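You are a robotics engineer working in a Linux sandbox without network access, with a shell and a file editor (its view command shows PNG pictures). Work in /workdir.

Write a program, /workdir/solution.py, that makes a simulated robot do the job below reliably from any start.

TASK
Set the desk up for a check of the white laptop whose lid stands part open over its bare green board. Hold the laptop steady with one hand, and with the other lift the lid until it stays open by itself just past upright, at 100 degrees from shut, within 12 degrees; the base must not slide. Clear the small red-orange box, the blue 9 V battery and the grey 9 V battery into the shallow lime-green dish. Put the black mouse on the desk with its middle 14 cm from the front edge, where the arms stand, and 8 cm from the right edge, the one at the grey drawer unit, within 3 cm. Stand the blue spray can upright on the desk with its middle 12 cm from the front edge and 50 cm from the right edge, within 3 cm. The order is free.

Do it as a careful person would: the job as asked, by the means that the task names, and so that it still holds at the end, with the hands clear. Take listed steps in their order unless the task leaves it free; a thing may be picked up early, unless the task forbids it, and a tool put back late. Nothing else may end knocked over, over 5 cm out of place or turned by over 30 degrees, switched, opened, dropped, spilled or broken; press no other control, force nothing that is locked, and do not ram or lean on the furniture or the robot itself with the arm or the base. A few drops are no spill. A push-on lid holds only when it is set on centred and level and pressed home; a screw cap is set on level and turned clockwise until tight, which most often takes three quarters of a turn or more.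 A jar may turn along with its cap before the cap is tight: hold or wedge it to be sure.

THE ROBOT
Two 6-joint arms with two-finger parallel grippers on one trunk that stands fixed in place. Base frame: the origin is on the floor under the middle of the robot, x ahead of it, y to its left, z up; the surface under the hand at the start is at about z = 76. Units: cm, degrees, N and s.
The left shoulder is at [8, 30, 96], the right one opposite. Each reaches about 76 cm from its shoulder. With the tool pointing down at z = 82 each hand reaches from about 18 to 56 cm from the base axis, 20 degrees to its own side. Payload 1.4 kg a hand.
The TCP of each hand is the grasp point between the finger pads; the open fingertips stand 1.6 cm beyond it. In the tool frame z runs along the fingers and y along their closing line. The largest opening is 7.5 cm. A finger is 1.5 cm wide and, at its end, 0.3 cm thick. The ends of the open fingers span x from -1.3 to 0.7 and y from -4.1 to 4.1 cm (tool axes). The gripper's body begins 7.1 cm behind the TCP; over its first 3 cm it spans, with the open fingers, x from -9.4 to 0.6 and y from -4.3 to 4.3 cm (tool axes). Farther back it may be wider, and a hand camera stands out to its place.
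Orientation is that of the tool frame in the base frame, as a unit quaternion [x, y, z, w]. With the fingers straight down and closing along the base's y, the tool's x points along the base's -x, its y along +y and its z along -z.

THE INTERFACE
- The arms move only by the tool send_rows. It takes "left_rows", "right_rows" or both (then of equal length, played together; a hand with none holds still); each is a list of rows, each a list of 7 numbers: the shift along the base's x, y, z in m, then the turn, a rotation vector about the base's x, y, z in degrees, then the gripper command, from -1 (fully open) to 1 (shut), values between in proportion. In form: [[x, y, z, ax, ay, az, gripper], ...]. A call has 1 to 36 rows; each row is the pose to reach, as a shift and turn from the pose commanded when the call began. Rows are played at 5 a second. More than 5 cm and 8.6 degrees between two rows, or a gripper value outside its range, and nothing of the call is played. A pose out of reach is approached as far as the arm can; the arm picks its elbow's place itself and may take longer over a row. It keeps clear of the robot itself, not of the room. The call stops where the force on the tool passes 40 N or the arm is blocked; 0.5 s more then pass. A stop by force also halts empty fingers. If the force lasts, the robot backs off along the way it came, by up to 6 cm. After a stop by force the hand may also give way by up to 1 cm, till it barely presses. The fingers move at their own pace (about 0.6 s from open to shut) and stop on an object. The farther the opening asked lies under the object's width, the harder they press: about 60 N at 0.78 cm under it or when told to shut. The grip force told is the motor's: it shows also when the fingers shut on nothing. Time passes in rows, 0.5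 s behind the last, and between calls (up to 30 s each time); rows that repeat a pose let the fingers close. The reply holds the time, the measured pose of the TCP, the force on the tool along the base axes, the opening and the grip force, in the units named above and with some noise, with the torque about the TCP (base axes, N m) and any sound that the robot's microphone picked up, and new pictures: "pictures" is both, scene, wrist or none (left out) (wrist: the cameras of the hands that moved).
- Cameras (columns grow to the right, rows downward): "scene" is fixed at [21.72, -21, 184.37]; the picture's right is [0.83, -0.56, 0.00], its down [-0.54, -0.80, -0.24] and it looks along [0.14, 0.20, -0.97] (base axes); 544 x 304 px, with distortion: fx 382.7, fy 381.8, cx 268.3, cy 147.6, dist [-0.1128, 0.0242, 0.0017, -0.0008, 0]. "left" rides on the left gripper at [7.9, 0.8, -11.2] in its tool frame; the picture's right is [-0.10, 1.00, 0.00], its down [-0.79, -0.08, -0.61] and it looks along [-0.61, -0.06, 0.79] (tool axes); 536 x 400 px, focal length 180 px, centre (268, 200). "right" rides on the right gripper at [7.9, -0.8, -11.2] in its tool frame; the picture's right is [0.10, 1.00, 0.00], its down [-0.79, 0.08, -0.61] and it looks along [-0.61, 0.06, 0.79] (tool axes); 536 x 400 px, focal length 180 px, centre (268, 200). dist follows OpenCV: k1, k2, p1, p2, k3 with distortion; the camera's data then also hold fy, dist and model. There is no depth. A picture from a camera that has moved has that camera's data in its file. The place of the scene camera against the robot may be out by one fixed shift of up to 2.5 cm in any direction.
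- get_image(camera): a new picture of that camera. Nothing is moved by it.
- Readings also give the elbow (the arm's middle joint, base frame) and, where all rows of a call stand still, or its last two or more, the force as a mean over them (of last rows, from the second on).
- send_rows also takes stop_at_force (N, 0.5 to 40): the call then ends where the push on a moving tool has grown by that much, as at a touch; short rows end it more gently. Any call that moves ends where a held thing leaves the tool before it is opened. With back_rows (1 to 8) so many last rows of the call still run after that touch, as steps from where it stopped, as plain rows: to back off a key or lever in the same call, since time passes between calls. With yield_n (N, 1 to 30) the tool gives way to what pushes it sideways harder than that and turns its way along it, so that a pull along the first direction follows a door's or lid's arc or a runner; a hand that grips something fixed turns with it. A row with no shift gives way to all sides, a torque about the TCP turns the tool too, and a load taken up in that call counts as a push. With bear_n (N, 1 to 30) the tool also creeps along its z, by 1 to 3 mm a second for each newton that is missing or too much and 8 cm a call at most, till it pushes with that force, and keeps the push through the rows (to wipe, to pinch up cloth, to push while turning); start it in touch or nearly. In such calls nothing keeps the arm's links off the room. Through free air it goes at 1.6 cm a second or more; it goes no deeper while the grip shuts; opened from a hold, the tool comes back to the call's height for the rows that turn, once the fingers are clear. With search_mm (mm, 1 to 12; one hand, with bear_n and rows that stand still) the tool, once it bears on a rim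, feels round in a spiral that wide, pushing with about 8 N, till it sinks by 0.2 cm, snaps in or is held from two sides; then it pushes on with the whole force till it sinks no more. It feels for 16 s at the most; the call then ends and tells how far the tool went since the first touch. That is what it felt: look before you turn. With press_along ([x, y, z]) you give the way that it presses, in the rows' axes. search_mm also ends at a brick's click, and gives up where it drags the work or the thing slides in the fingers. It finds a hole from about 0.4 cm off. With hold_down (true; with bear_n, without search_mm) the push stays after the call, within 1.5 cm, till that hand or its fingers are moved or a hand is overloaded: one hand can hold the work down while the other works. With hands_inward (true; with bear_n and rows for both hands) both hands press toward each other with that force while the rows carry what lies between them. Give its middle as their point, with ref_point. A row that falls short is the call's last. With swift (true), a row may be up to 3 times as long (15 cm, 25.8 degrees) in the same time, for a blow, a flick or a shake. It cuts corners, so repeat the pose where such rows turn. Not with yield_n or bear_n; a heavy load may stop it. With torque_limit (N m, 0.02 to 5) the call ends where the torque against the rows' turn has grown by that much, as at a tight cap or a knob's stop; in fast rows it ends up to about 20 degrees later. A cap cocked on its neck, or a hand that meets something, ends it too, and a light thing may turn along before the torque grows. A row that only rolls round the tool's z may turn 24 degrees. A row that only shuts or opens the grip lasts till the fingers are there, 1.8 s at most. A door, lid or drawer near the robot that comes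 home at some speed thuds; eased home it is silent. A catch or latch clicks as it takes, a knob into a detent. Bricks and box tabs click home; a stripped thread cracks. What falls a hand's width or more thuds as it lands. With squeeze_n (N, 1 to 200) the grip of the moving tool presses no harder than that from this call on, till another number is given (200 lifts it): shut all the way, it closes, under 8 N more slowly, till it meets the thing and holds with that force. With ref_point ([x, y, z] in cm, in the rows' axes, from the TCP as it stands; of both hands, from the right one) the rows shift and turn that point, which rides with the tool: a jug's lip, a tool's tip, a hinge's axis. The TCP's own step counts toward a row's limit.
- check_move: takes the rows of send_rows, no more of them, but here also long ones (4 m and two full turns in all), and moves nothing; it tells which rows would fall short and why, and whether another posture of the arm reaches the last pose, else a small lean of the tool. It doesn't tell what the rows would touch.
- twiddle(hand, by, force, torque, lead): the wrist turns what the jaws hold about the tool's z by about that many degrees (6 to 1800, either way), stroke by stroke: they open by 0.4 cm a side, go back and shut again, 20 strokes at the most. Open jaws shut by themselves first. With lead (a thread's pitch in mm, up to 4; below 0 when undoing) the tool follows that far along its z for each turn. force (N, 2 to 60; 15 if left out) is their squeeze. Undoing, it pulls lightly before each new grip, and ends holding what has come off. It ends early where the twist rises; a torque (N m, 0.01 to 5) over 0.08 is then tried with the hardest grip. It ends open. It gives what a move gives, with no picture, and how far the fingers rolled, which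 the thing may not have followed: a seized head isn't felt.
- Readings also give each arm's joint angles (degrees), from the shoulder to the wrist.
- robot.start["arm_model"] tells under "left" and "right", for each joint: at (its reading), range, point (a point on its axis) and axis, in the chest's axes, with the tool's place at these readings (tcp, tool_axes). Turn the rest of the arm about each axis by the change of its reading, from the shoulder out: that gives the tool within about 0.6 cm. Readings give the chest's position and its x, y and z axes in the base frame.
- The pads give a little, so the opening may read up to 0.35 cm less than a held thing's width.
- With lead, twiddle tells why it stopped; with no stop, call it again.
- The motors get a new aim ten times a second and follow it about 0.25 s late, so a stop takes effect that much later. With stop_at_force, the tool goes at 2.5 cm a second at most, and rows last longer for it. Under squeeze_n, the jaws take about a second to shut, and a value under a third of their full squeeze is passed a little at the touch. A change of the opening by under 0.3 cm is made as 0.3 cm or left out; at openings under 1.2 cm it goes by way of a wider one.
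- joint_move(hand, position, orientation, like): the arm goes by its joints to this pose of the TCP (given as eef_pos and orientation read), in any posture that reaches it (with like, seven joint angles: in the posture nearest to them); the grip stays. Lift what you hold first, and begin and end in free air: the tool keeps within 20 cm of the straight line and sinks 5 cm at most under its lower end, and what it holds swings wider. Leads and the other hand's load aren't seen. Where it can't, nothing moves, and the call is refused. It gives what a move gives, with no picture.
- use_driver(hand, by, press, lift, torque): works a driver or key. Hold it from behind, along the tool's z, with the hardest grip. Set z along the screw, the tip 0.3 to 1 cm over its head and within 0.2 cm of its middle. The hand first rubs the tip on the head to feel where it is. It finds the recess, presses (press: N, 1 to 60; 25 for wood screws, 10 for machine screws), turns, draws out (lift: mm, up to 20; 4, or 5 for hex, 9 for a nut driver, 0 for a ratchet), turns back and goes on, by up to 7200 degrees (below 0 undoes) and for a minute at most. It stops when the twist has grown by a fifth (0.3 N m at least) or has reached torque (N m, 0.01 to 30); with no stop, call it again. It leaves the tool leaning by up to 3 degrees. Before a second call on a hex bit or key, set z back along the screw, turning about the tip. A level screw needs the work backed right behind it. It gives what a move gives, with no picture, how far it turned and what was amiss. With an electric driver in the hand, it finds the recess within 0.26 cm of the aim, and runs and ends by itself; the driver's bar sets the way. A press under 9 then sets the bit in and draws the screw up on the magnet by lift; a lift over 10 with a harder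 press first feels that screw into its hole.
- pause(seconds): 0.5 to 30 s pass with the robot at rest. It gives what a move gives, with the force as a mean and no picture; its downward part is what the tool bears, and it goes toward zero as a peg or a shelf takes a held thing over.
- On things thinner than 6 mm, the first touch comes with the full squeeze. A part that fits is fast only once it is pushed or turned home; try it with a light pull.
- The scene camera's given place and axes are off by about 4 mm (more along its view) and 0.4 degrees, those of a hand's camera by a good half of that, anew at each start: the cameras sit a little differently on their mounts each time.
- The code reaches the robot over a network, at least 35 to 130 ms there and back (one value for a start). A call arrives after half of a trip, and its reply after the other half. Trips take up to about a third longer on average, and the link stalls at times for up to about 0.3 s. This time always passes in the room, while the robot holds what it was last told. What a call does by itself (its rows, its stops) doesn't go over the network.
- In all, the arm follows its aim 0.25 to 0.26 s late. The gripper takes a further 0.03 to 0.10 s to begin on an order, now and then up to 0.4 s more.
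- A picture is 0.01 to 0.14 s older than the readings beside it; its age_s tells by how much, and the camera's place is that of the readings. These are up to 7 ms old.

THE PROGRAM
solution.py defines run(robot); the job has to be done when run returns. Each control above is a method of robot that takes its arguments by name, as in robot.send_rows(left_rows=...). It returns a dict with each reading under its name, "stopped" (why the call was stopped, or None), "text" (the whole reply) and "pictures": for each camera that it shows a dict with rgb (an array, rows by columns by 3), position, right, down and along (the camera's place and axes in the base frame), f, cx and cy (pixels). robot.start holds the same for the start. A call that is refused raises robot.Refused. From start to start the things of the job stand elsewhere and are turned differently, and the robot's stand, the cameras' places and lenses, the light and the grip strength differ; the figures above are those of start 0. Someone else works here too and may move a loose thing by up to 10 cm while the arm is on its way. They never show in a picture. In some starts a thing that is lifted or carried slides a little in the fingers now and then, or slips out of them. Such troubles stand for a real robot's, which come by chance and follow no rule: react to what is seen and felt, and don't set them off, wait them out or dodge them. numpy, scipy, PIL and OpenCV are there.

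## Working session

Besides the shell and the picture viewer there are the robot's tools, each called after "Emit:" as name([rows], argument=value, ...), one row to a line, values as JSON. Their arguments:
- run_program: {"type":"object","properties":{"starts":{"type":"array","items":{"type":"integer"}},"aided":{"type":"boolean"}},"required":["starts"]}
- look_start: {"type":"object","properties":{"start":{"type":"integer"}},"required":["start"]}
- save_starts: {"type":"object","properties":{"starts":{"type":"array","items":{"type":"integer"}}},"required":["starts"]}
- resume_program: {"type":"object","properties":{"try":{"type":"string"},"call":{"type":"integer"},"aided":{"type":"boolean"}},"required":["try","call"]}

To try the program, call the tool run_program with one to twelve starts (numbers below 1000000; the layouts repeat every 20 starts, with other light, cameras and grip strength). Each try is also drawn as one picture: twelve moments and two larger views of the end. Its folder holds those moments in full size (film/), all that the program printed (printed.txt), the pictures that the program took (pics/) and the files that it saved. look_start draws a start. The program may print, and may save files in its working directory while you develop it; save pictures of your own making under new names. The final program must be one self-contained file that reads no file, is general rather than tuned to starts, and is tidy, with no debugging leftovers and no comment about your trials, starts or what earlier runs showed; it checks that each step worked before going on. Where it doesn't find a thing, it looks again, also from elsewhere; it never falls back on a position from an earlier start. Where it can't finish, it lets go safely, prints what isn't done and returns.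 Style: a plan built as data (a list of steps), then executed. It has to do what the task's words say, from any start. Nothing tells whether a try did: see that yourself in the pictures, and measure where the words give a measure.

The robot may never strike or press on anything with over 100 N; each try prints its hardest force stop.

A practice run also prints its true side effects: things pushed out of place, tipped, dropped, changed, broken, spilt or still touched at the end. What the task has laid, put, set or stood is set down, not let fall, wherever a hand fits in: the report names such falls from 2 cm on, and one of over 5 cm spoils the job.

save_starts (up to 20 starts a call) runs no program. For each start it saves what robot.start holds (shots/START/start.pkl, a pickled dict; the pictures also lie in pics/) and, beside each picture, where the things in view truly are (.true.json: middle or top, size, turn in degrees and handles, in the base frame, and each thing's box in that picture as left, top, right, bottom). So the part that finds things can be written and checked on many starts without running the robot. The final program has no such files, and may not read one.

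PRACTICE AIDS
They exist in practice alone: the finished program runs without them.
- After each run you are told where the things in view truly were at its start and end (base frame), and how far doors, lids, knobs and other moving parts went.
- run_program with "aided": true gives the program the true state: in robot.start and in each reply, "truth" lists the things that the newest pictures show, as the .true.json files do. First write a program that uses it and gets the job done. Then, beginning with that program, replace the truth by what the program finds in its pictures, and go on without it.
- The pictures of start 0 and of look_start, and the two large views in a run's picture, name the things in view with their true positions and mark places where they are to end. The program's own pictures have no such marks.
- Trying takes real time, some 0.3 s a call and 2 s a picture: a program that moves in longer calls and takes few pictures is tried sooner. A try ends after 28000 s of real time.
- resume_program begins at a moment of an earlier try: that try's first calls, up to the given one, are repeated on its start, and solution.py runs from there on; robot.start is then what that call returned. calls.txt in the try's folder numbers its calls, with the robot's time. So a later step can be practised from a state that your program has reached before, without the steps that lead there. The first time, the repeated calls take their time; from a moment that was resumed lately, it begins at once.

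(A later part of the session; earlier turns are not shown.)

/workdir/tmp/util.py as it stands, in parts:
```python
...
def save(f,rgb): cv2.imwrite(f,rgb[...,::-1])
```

View /workdir/tmp/ends_039.png

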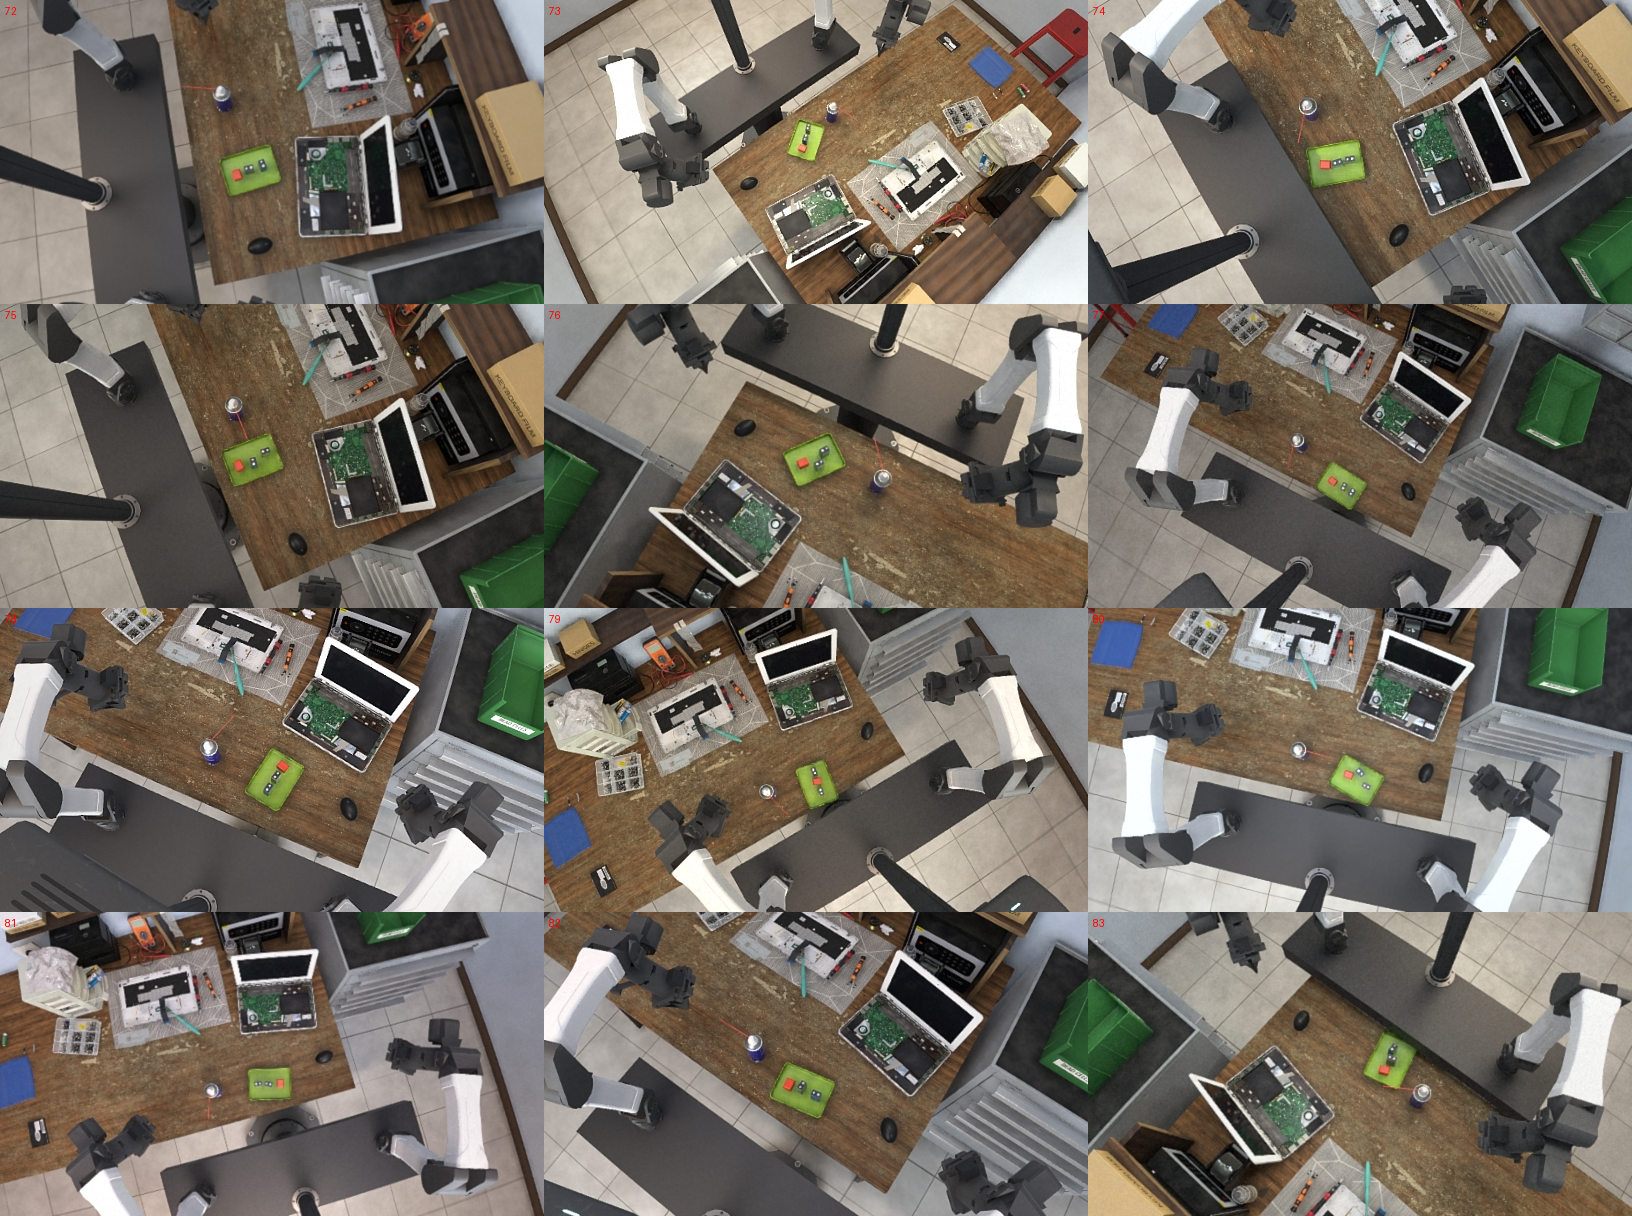

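```bash
cd /workdir && ls runs/039_start76/pics | grep png | tr '\n' ' '; echo; grep -n "#" solution.py | head -60; sed -n 1480,1798p solution.py
```

```text
000_left.png 000_right.png 000_scene.png 004_scene.png 005_left.png 006_right.png 009_left.png 011_left.png 018_left.png 020_left.png 022_left.png 025_left.png 027_left.png 029_left.png 032_left.png 034_left.png 036_left.png 039_left.png 050_scene.png 051_left.png 052_right.png 055_left.png 057_left.png 063_left.png 065_left.png 067_left.png 070_left.png 072_left.png 074_left.png 077_left.png 085_scene.png 086_left.png 087_right.png 090_right.png 092_right.png 097_right.png 099_right.png 102_right.png 104_right.png 106_right.png 108_right.png 111_right.png 113_right.png 115_right.png 117_right.png 126_scene.png 127_left.png 128_right.png 131_right.png 133_right.png 139_right.png 148_scene.png 149_left.png 150_right.png 153_right.png 155_right.png 159_right.png 162_right.png 171_scene.png 172_left.png 173_right.png 175_right.png 178_right.png 182_right.png 184_right.png 186_right.png 188_right.png 199_scene.png 200_left.png 201_right.png 203_left.png 205_left.png 212_left.png 215_left.png 217_left.png 219_left.png 221_left.png 223_left.png 225_left.png 232_scene.png 233_left.png 234_right.png 239_left.png 241_left.png 259_scene.png 261_scene.png 272_scene.png 273_left.png 274_right.png 
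38:# ---------------------------------------------------------------- geometry
143:# ---------------------------------------------------------------- the robot's shape and joints
145:# The trunk's plate that carries the arms, and the mast on it.
148:# N m per radian, from the base to the wrist.
150:# The degrees by which friction keeps each moving joint behind its aim.
153:# Along a finger: tool z, how far it spreads to the tool's -x there, and its thickness.
333:# ---------------------------------------------------------------- the things on the desk
350:# Each thing stands on the origin of its own frame; the first solid is its body.
362:# The ways in which a thing can come to rest, the usual one first.
368:# The points whose hull a camera sees of each thing.
459:        zones = [block((31, 90), (-60, -0.5), (-40, 19)),    # drawer unit
460:                 block((42, 90), (-60, -10), (19, 32)),      # bin on it
461:                 block((40.5, 70), (38, 80), (0, 2.2)),      # parts on the mat
462:                 Solid(np.array([40.5, 54.7, 1.1]), turn("Z", 37), (17, 1.8, 2.2)),  # toothbrush
463:                 block((30, 70), (80, 130), (0, 4)),         # tray of screws
464:                 block((48, 90), (84, 130), (0, 25)),        # parts cabinet
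465:                 block((54, 90), (5, 40), (0, 12))]          # devices behind the laptop
469:# ---------------------------------------------------------------- pictures
580:        # In the dish all is tinged with green, but only the dish itself is bright lime.
642:# ---------------------------------------------------------------- finding things in pictures
644:# For each thing: the colour of all of it, the colour that tells it from others, and the least
645:# share of its outline that the telling colour fills.
667:        # Only a camera in front of the trunk sees past it, down to the desk's edge.
718:            hull[:, 0] = np.minimum(hull[:, 0], 2.0)  # Only the front of the base shows clearly.
826:        # The mark does not show from every side; a thing that is still in its place needs none.
877:# ---------------------------------------------------------------- keeping track of the desk
925:            # The scene camera is out by as much as both hands seem to be out alike.
983:            # A load only slides down; it can seem to rise by no more than it seemed to sink.
1016:# ---------------------------------------------------------------- finding room for the arms
1019:# The soft joints press by aiming beyond what they touch; farther, and the arm counts as blocked.
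1097:        # The robot keeps clear of its own body by its readings, however far these are out.
1130:# ---------------------------------------------------------------- driving the arms
1219:# ---------------------------------------------------------------- choosing grips and places
1222:# Pitched farther than this, the hand's camera sees little of the desk to steer by.
1224:# Fingers that shut a little askew turn a light thing square.
1388:# Points on the shut fingers, in the tool frame, and on the laptop's front rim, in its frame.
1429:# ---------------------------------------------------------------- what the hands can do
1431:# Where the left hand stands to look over the desk; the right hand stands opposite.
1589:                # A load that lands early by as much in two places has slid down in the fingers.
1652:                # Short strides keep the soft arm from sagging down the lid and losing leverage.
1669:        # The press leans a little toward the front, against the push on the lid.
1677:# ---------------------------------------------------------------- the plan
        """Measures everything, from further vantages if something is not found."""
        self.eyes.missing = set(COLOURS)
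        for vantage in VANTAGES:
            for arm in self.arms:
                attempt(self.park, arm, vantage)
            self.eyes.missing &= self.eyes.update(self.eyes.all_views(), self.eyes.missing)
            if not self.eyes.missing:
                break
        for arm in self.arms:
            attempt(self.park, arm)

    def choose_grip(self, step, arms, count):
        """The best of the grips with which the step's thing can also be set down as asked."""
        thing, best, best_merit = self.eyes.things[step.name], None, -np.inf
        rest, spots = set_down_axes(thing), step.spots(self.eyes)
        for arm in arms:
            room, tried = self.room(arm, step.name), 0
            grips = possible_grips(room, thing)
            for grip in grips:
                grip.merit -= 2 * sum(alike(grip.pose, pose) for pose in self.failed_grips)
            for grip in sorted(grips, key=lambda grip: -grip.merit)[:60]:
                held = thing.seen_from(grip.pose[:3], tool_axes(grip.pose))
                release = best_release(room, held, grip.width, rest, *spots)
                if release and grip.merit + release.merit > best_merit:
                    best, best_merit = grip, grip.merit + release.merit
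                tried += release is not None
                if tried == count:
                    break
        if best is None:
            raise Trouble(f"there is no room to take the {step.name} and set it down")
        return best

    def pick(self, step):
        """Shuts a hand on the step's thing; returns the arm that holds it."""
        grip = self.choose_grip(step, self.arms, 3)
        arm = grip.arm
        try:
            arm.jaws = grip.opening
            self.travel(arm, overhead(self.room(arm), grip.above))
            for look in range(LOOKS):
                moved = step.name in self.eyes.glance(arm, [step.name])
                grip = self.choose_grip(step, [arm], 2)
                arm.jaws = grip.opening
                ready = alike(arm.pose(), grip.above) or (look > 3 and not moved)
                self.travel(arm, grip.above, within=0.3 if ready else 0.6)
                if ready:
                    self.close_on(step.name, grip)
                    return arm
            raise Trouble(f"the {step.name} does not stay in its place")
        except Trouble:
            self.failed_grips.append(grip.pose)
            raise

    def close_on(self, name, grip):
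        arm = grip.arm
        if self.drive.lower(arm, grip.pose, passes=2) > 0.8:
            raise Trouble(f"the fingers do not get down round the {name}")
        self.drive.set_jaws(arm, 0, rows=6, squeeze_n=SQUEEZE)
        if abs(arm.opening - grip.width) > 0.7:
            found = arm.opening
            self.eyes.things[name].turn_scores = 0
            self.drive.set_jaws(arm, grip.opening)
            raise Trouble(f"the fingers shut to {found:.1f} cm on the {name}, not {grip.width}")
        arm.take(self.eyes.things.pop(name), grip.width)
        self.eyes.measure_grip(arm)

    def hoist(self, arm):
        """Lifts the load to its carrying height, and again if it slides down in the fingers."""
        for _ in range(4):
            lift = DESK_Z + carry_height(arm.held.name) - arm.load().heights()[0]
            if abs(lift) < 0.6:
                return
            self.drive.move(arm, [raised(arm.pose(), lift)], 1.0, within=0.5)
            self.eyes.glance(arm)

    def carry(self, arm, goal, watched):
        """Carries the load in short legs, till it is there or something is seen to have moved."""
        balls = np.vstack([hand_balls(arm.opening), arm.held.balls()])
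        route = self.room(arm).route(goal, balls, 1.4, self.eyes.ground)
        poses = trace(unwound(arm, [arm.pose(), *route]), 1.0)
        for leg in np.array_split(poses, np.ceil(len(poses) / LEG)):
            self.drive.move(arm, leg, 1.5)
            moved = self.eyes.glance(arm, watched)
            if moved:
                break
        return moved

    def place(self, arm, find_spots, watched):
        """Carries the held thing low over the desk and sets it down on the best of the spots."""
        name, rest = arm.held.name, set_down_axes(arm.load())
        touches, chases = [], 0
        self.hoist(arm)
        for _ in range(LOOKS):
            spots, merits = find_spots(self.eyes)
            merits = merits + 2 * worth(self.eyes.ground(spots), 1.5, 3.5)
            for place, _ in touches:
                merits = merits - 3 * ramp(np.hypot(*(spots - place).T[:2]), 4, 0)
            release = best_release(self.room(arm), arm.held, arm.held_width, rest, spots, merits)
            if release is None:
                raise Trouble(f"there is no room to set the {name} down")
            over = raised(release.pose, DESK_Z + carry_height(name) - spots[0, 2])
            moved = self.carry(arm, over, watched)
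            chases += not moved.isdisjoint(watched)
            if chases > 2:
                raise Trouble(f"the place for the {name} keeps moving")
            if not moved:
                self.drive.move(arm, [over], 1.0, within=0.3)
                doubt = 0.2 + 0.25 * abs(arm.slid)
                early = self.drive.lower(arm, raised(release.pose, -doubt)) - doubt
                # A load that lands early by as much in two places has slid down in the fingers.
                if early < 0.8 or any(abs(early - height) < 0.5 for _, height in touches):
                    return self.let_go(arm, release.opening, release.above)
                touches.append((arm.load().middle, early))
            self.hoist(arm)
        raise Trouble(f"the {name} does not get to its place")

    def let_go(self, arm, opening, above):
        """Round a low thing the fingertips may touch the ground, so they rise before spreading."""
        low = np.ptp(arm.load().heights()) < 3.5
        self.forget_load(arm)
        if low:
            self.drive.set_jaws(arm, min(arm.held_width + 1.2, opening))
            self.drive.follow(arm, [raised(arm.pose(), 1)], 0.5)
        self.drive.set_jaws(arm, opening, rows=5)
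        self.drive.follow(arm, [above], 0.8)

    def forget_load(self, arm):
        things, load, arm.held = self.eyes.things, arm.load(), None
        floor = DESK_Z + DISH_FLOOR * (DISH in things and in_dish(load.middle, things[DISH]))
        things[load.name] = resting(load.name, *load.middle[:2], levelled(load.axes), floor)

    def free(self, arm):
        """Sets down whatever the hand still holds, on the nearest free spot, and opens the hand."""
        if arm.held and arm.holds():
            places = product(range(4, 30, 3), range(5, 70, 3))
            spots = np.array([self.eyes.desk.point(*place) for place in places])
            away = np.linalg.norm(spots - arm.load().middle, axis=1)
            nearest = np.argsort(away)[:60]
            attempt(self.place, arm, lambda eyes: (spots[nearest], -0.2 * away[nearest]), [])
        if arm.held and arm.holds():
            on_desk = raised(arm.pose(), DESK_Z - arm.load().heights()[0])
            attempt(self.drive.follow, arm, [on_desk], 0.6)
        if arm.held:
            self.let_go(arm, min(arm.held_width + 2.4, FULL_OPENING), raised(arm.pose(), 3))

    def rest_on_base(self, arm):
        """Sets the shut fingers down just inside the front rim of the laptop's base."""
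        laptop, room = self.eyes.things[LAPTOP], self.room(arm, LAPTOP)
        room.solids.append(laptop.solids()[1])
        pose = holding_pose(room, laptop)
        self.travel(arm, overhead(room, pose))
        self.eyes.glance(arm)
        self.travel(arm, raised(pose, 3), within=0.5)
        self.eyes.glance(arm)
        if np.linalg.norm(self.eyes.things[LAPTOP].middle - laptop.middle) > 1:
            raise Trouble("the laptop has been moved")
        self.drive.move(arm, [raised(pose, 1.5)], 0.8, within=0.3)
        if self.drive.lower(arm, raised(pose, -0.3), passes=2) > 1.5:
            raise Trouble("the hand does not get down on the laptop's base")

    def lift_lid(self, arm, angle):
        """Pushes the lid up to short of the angle, then on by as much as the scene camera asks."""
        laptop, holder = self.eyes.things[LAPTOP], self.drive.other(arm)
        angles, held_at = np.arange(laptop.lid, angle + 7, 2), holder.read_position
        start, *arc = lifting_arc(self.room(arm, LAPTOP), laptop, angles)
        back = np.r_[-8 * heading(start[3]), 0, 0, 0]
        self.travel(arm, start + back)
        try:
            self.drive.move(arm, [start], 1.5, within=0.4)
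            reached, aim = 0, angle - 10
            while reached < len(arc):
                end = max(np.searchsorted(angles, aim), reached + 1)
                # Short strides keep the soft arm from sagging down the lid and losing leverage.
                for stride in np.array_split(arc[reached:end], np.ceil((end - reached) / 3)):
                    self.drive.move(arm, stride, 0.7, within=1.0)
                    if np.linalg.norm(holder.read_position - held_at) > 0.8:
                        raise Trouble("the hold on the laptop's base gives way")
                short = angle - lid_angle(laptop, [self.eyes.scene_view()])
                if short < 3:
                    break
                reached, aim = end, angles[end - 1] + min(short, 10)
        finally:
            self.drive.follow(arm, [arm.pose() + back], 1.5)

    def open_lid(self, angle):
        holder, lifter = self.arms
        for arm in self.arms:
            self.drive.set_jaws(arm, 0, rows=2, squeeze_n=20)
        self.rest_on_base(holder)
        # The press leans a little toward the front, against the push on the lid.
        press = self.eyes.things[LAPTOP].axes @ [-0.12, 0, -1] * HOLD_FORCE
        with self.drive.pressing(holder, HOLDING_TIP, press):
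            self.lift_lid(lifter, angle)
        self.drive.follow(holder, [raised(holder.pose(), 3)], 0.8)
        self.park(lifter)


# ---------------------------------------------------------------- the plan

class Move:
    """A step that takes a thing and sets it down on one of its spots."""
    watched = []

    def ease(self, hands):
        try:
            return hands.choose_grip(self, hands.arms, 3).merit
        except Trouble:
            return -np.inf

    def do(self, hands):
        hands.place(hands.pick(self), self.spots, self.watched)


@dataclass
class IntoDish(Move):
    name: str
    watched = [DISH]

    def __str__(self):
        return f"put the {self.name} into the dish"

    def spots(self, eyes):
        """The spots far from what is in the dish, or else from its middle, leave the most room."""
        dish = eyes.things[DISH]
        places = product(np.linspace(-4.4, 4.4, 17), np.linspace(-2.4, 2.4, 5), [DISH_FLOOR])
        spots = dish.at(list(places))
        taken = [thing.middle for thing in eyes.others(self.name)
                 if thing is not dish and in_dish(thing.middle, dish)] or [dish.middle]
        return spots, 1.2 * np.linalg.norm((spots[:, None] - taken)[..., :2], axis=-1).min(1)

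    def done(self, eyes):
        return in_dish(eyes.things[self.name].middle, eyes.things[DISH], DISH_WALL)


@dataclass
class OnDesk(Move):
    name: str
    from_front: float
    from_right: float

    def __str__(self):
        return (f"stand the {self.name} {self.from_front} cm from the front edge "
                f"and {self.from_right} cm from the right edge")

    def spots(self, eyes):
        """The place asked for, and spots close round it in case it is cramped."""
        around = [reach * heading(angle) for reach in (0.7, 1.4) for angle in range(0, 360, 45)]
        offsets = np.array([*around, np.zeros(3)])
        spots = eyes.desk.point(self.from_front, self.from_right) + offsets
        return spots, -2.5 * np.linalg.norm(offsets, axis=1)

    def done(self, eyes):
        thing = eyes.things[self.name]
        miss = eyes.desk.measure(thing.middle) - [self.from_front, self.from_right]
        return thing.upright and np.linalg.norm(miss) < 2.0


@dataclass
class LidOpen:
    name: str
    angle: float
    watched = []

    def __str__(self):
        return f"hold the {self.name} and lift its lid to {self.angle} degrees"

    def ease(self, hands):
        """The lid waits till nothing else that can be done stands in the hands' way."""
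        return -5.0

    def do(self, hands):
        if hands.eyes.things[self.name].lid > self.angle:
            raise Trouble("the lid stands too far back")
        hands.open_lid(self.angle)

    def done(self, eyes):
        return abs(eyes.things[self.name].lid - self.angle) <= 8


PLAN = [
    IntoDish(BOX),
    IntoDish(BLUE_CELL),
    IntoDish(GREY_CELL),
    OnDesk(MOUSE, from_front=14, from_right=8),
    OnDesk(CAN, from_front=12, from_right=50),
    LidOpen(LAPTOP, angle=100),
]
TRIES, EASY = 6, 4.4


def in_sight(step, eyes):
    return eyes.missing.isdisjoint([step.name, *step.watched])


def next_step(steps, hands):
    """The first step that leaves the hand ample room; failing that, the one that leaves it most."""
    eases = []
    for step in steps:
        eases.append(step.ease(hands))
        if eases[-1] >= EASY:
            break
    return steps[np.argmax(eases)]


def run(robot):
    hands = Hands(robot)
    eyes, tries = hands.eyes, Counter()
    hands.survey()
    while steps := [step for step in PLAN
                    if tries[step.name] < TRIES and in_sight(step, eyes) and not step.done(eyes)]:
        step = next_step(steps, hands)
        tries[step.name] += 1
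        print("Step:", step)
        attempt(step.do, hands)
        for arm in hands.arms:
            attempt(hands.free, arm)
        hands.survey()
    for step in PLAN:
        print("Done:" if in_sight(step, eyes) and step.done(eyes) else "NOT done:", step)
```

```bash
cd /workdir && python3 - <<'E'
from PIL import Image, ImageDraw
names=['133_right','139_right','148_scene','159_right','162_right','171_scene','184_right','186_right','188_right']
W=Image.new('RGB',(3*544,3*400))
for i,n in enumerate(names):
    im=Image.open(f'runs/039_start76/pics/{n}.png').convert('RGB'); ImageDraw.Draw(im).text((5,5),n,fill=(255,0,0))
    W.paste(im,((i%3)*544,(i//3)*400))
W.save('tmp/slip76.png')
E
cmp solution.py runs/039_start76/solution.py && echo same
```

```text
same
```

View /workdir/tmp/slip76.png

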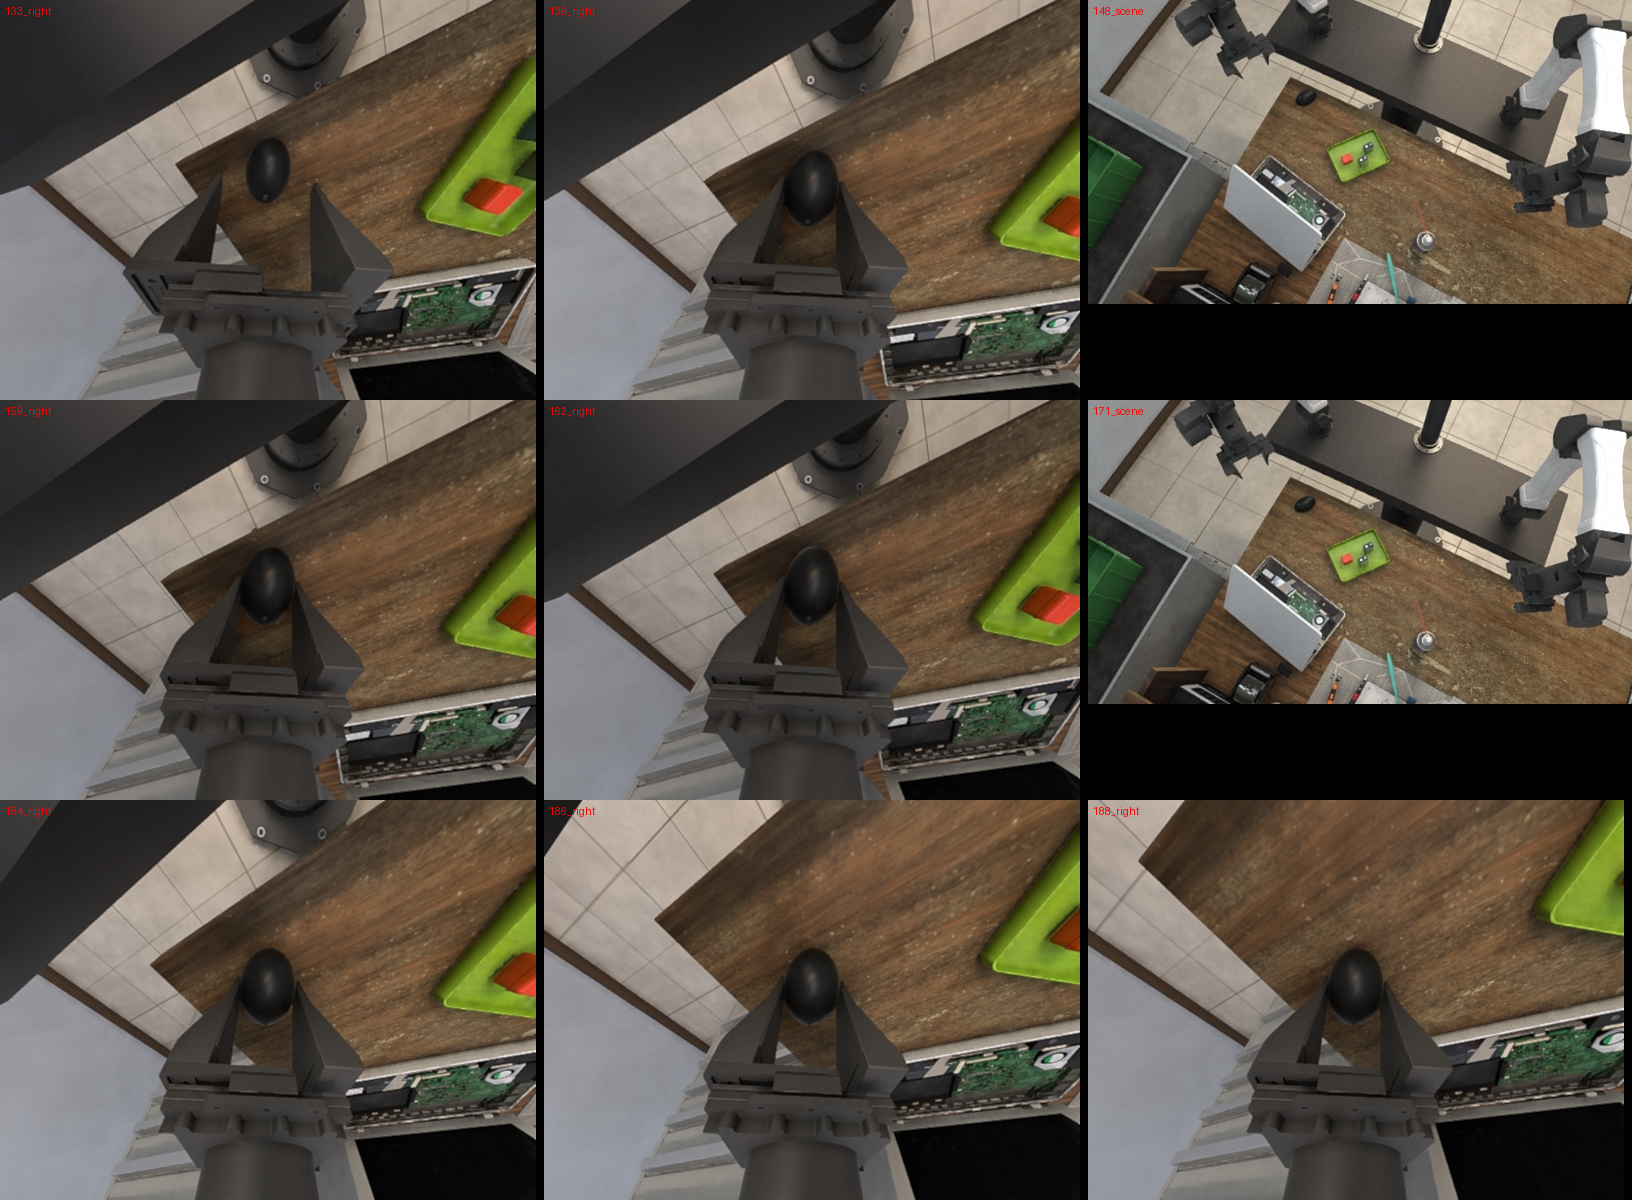

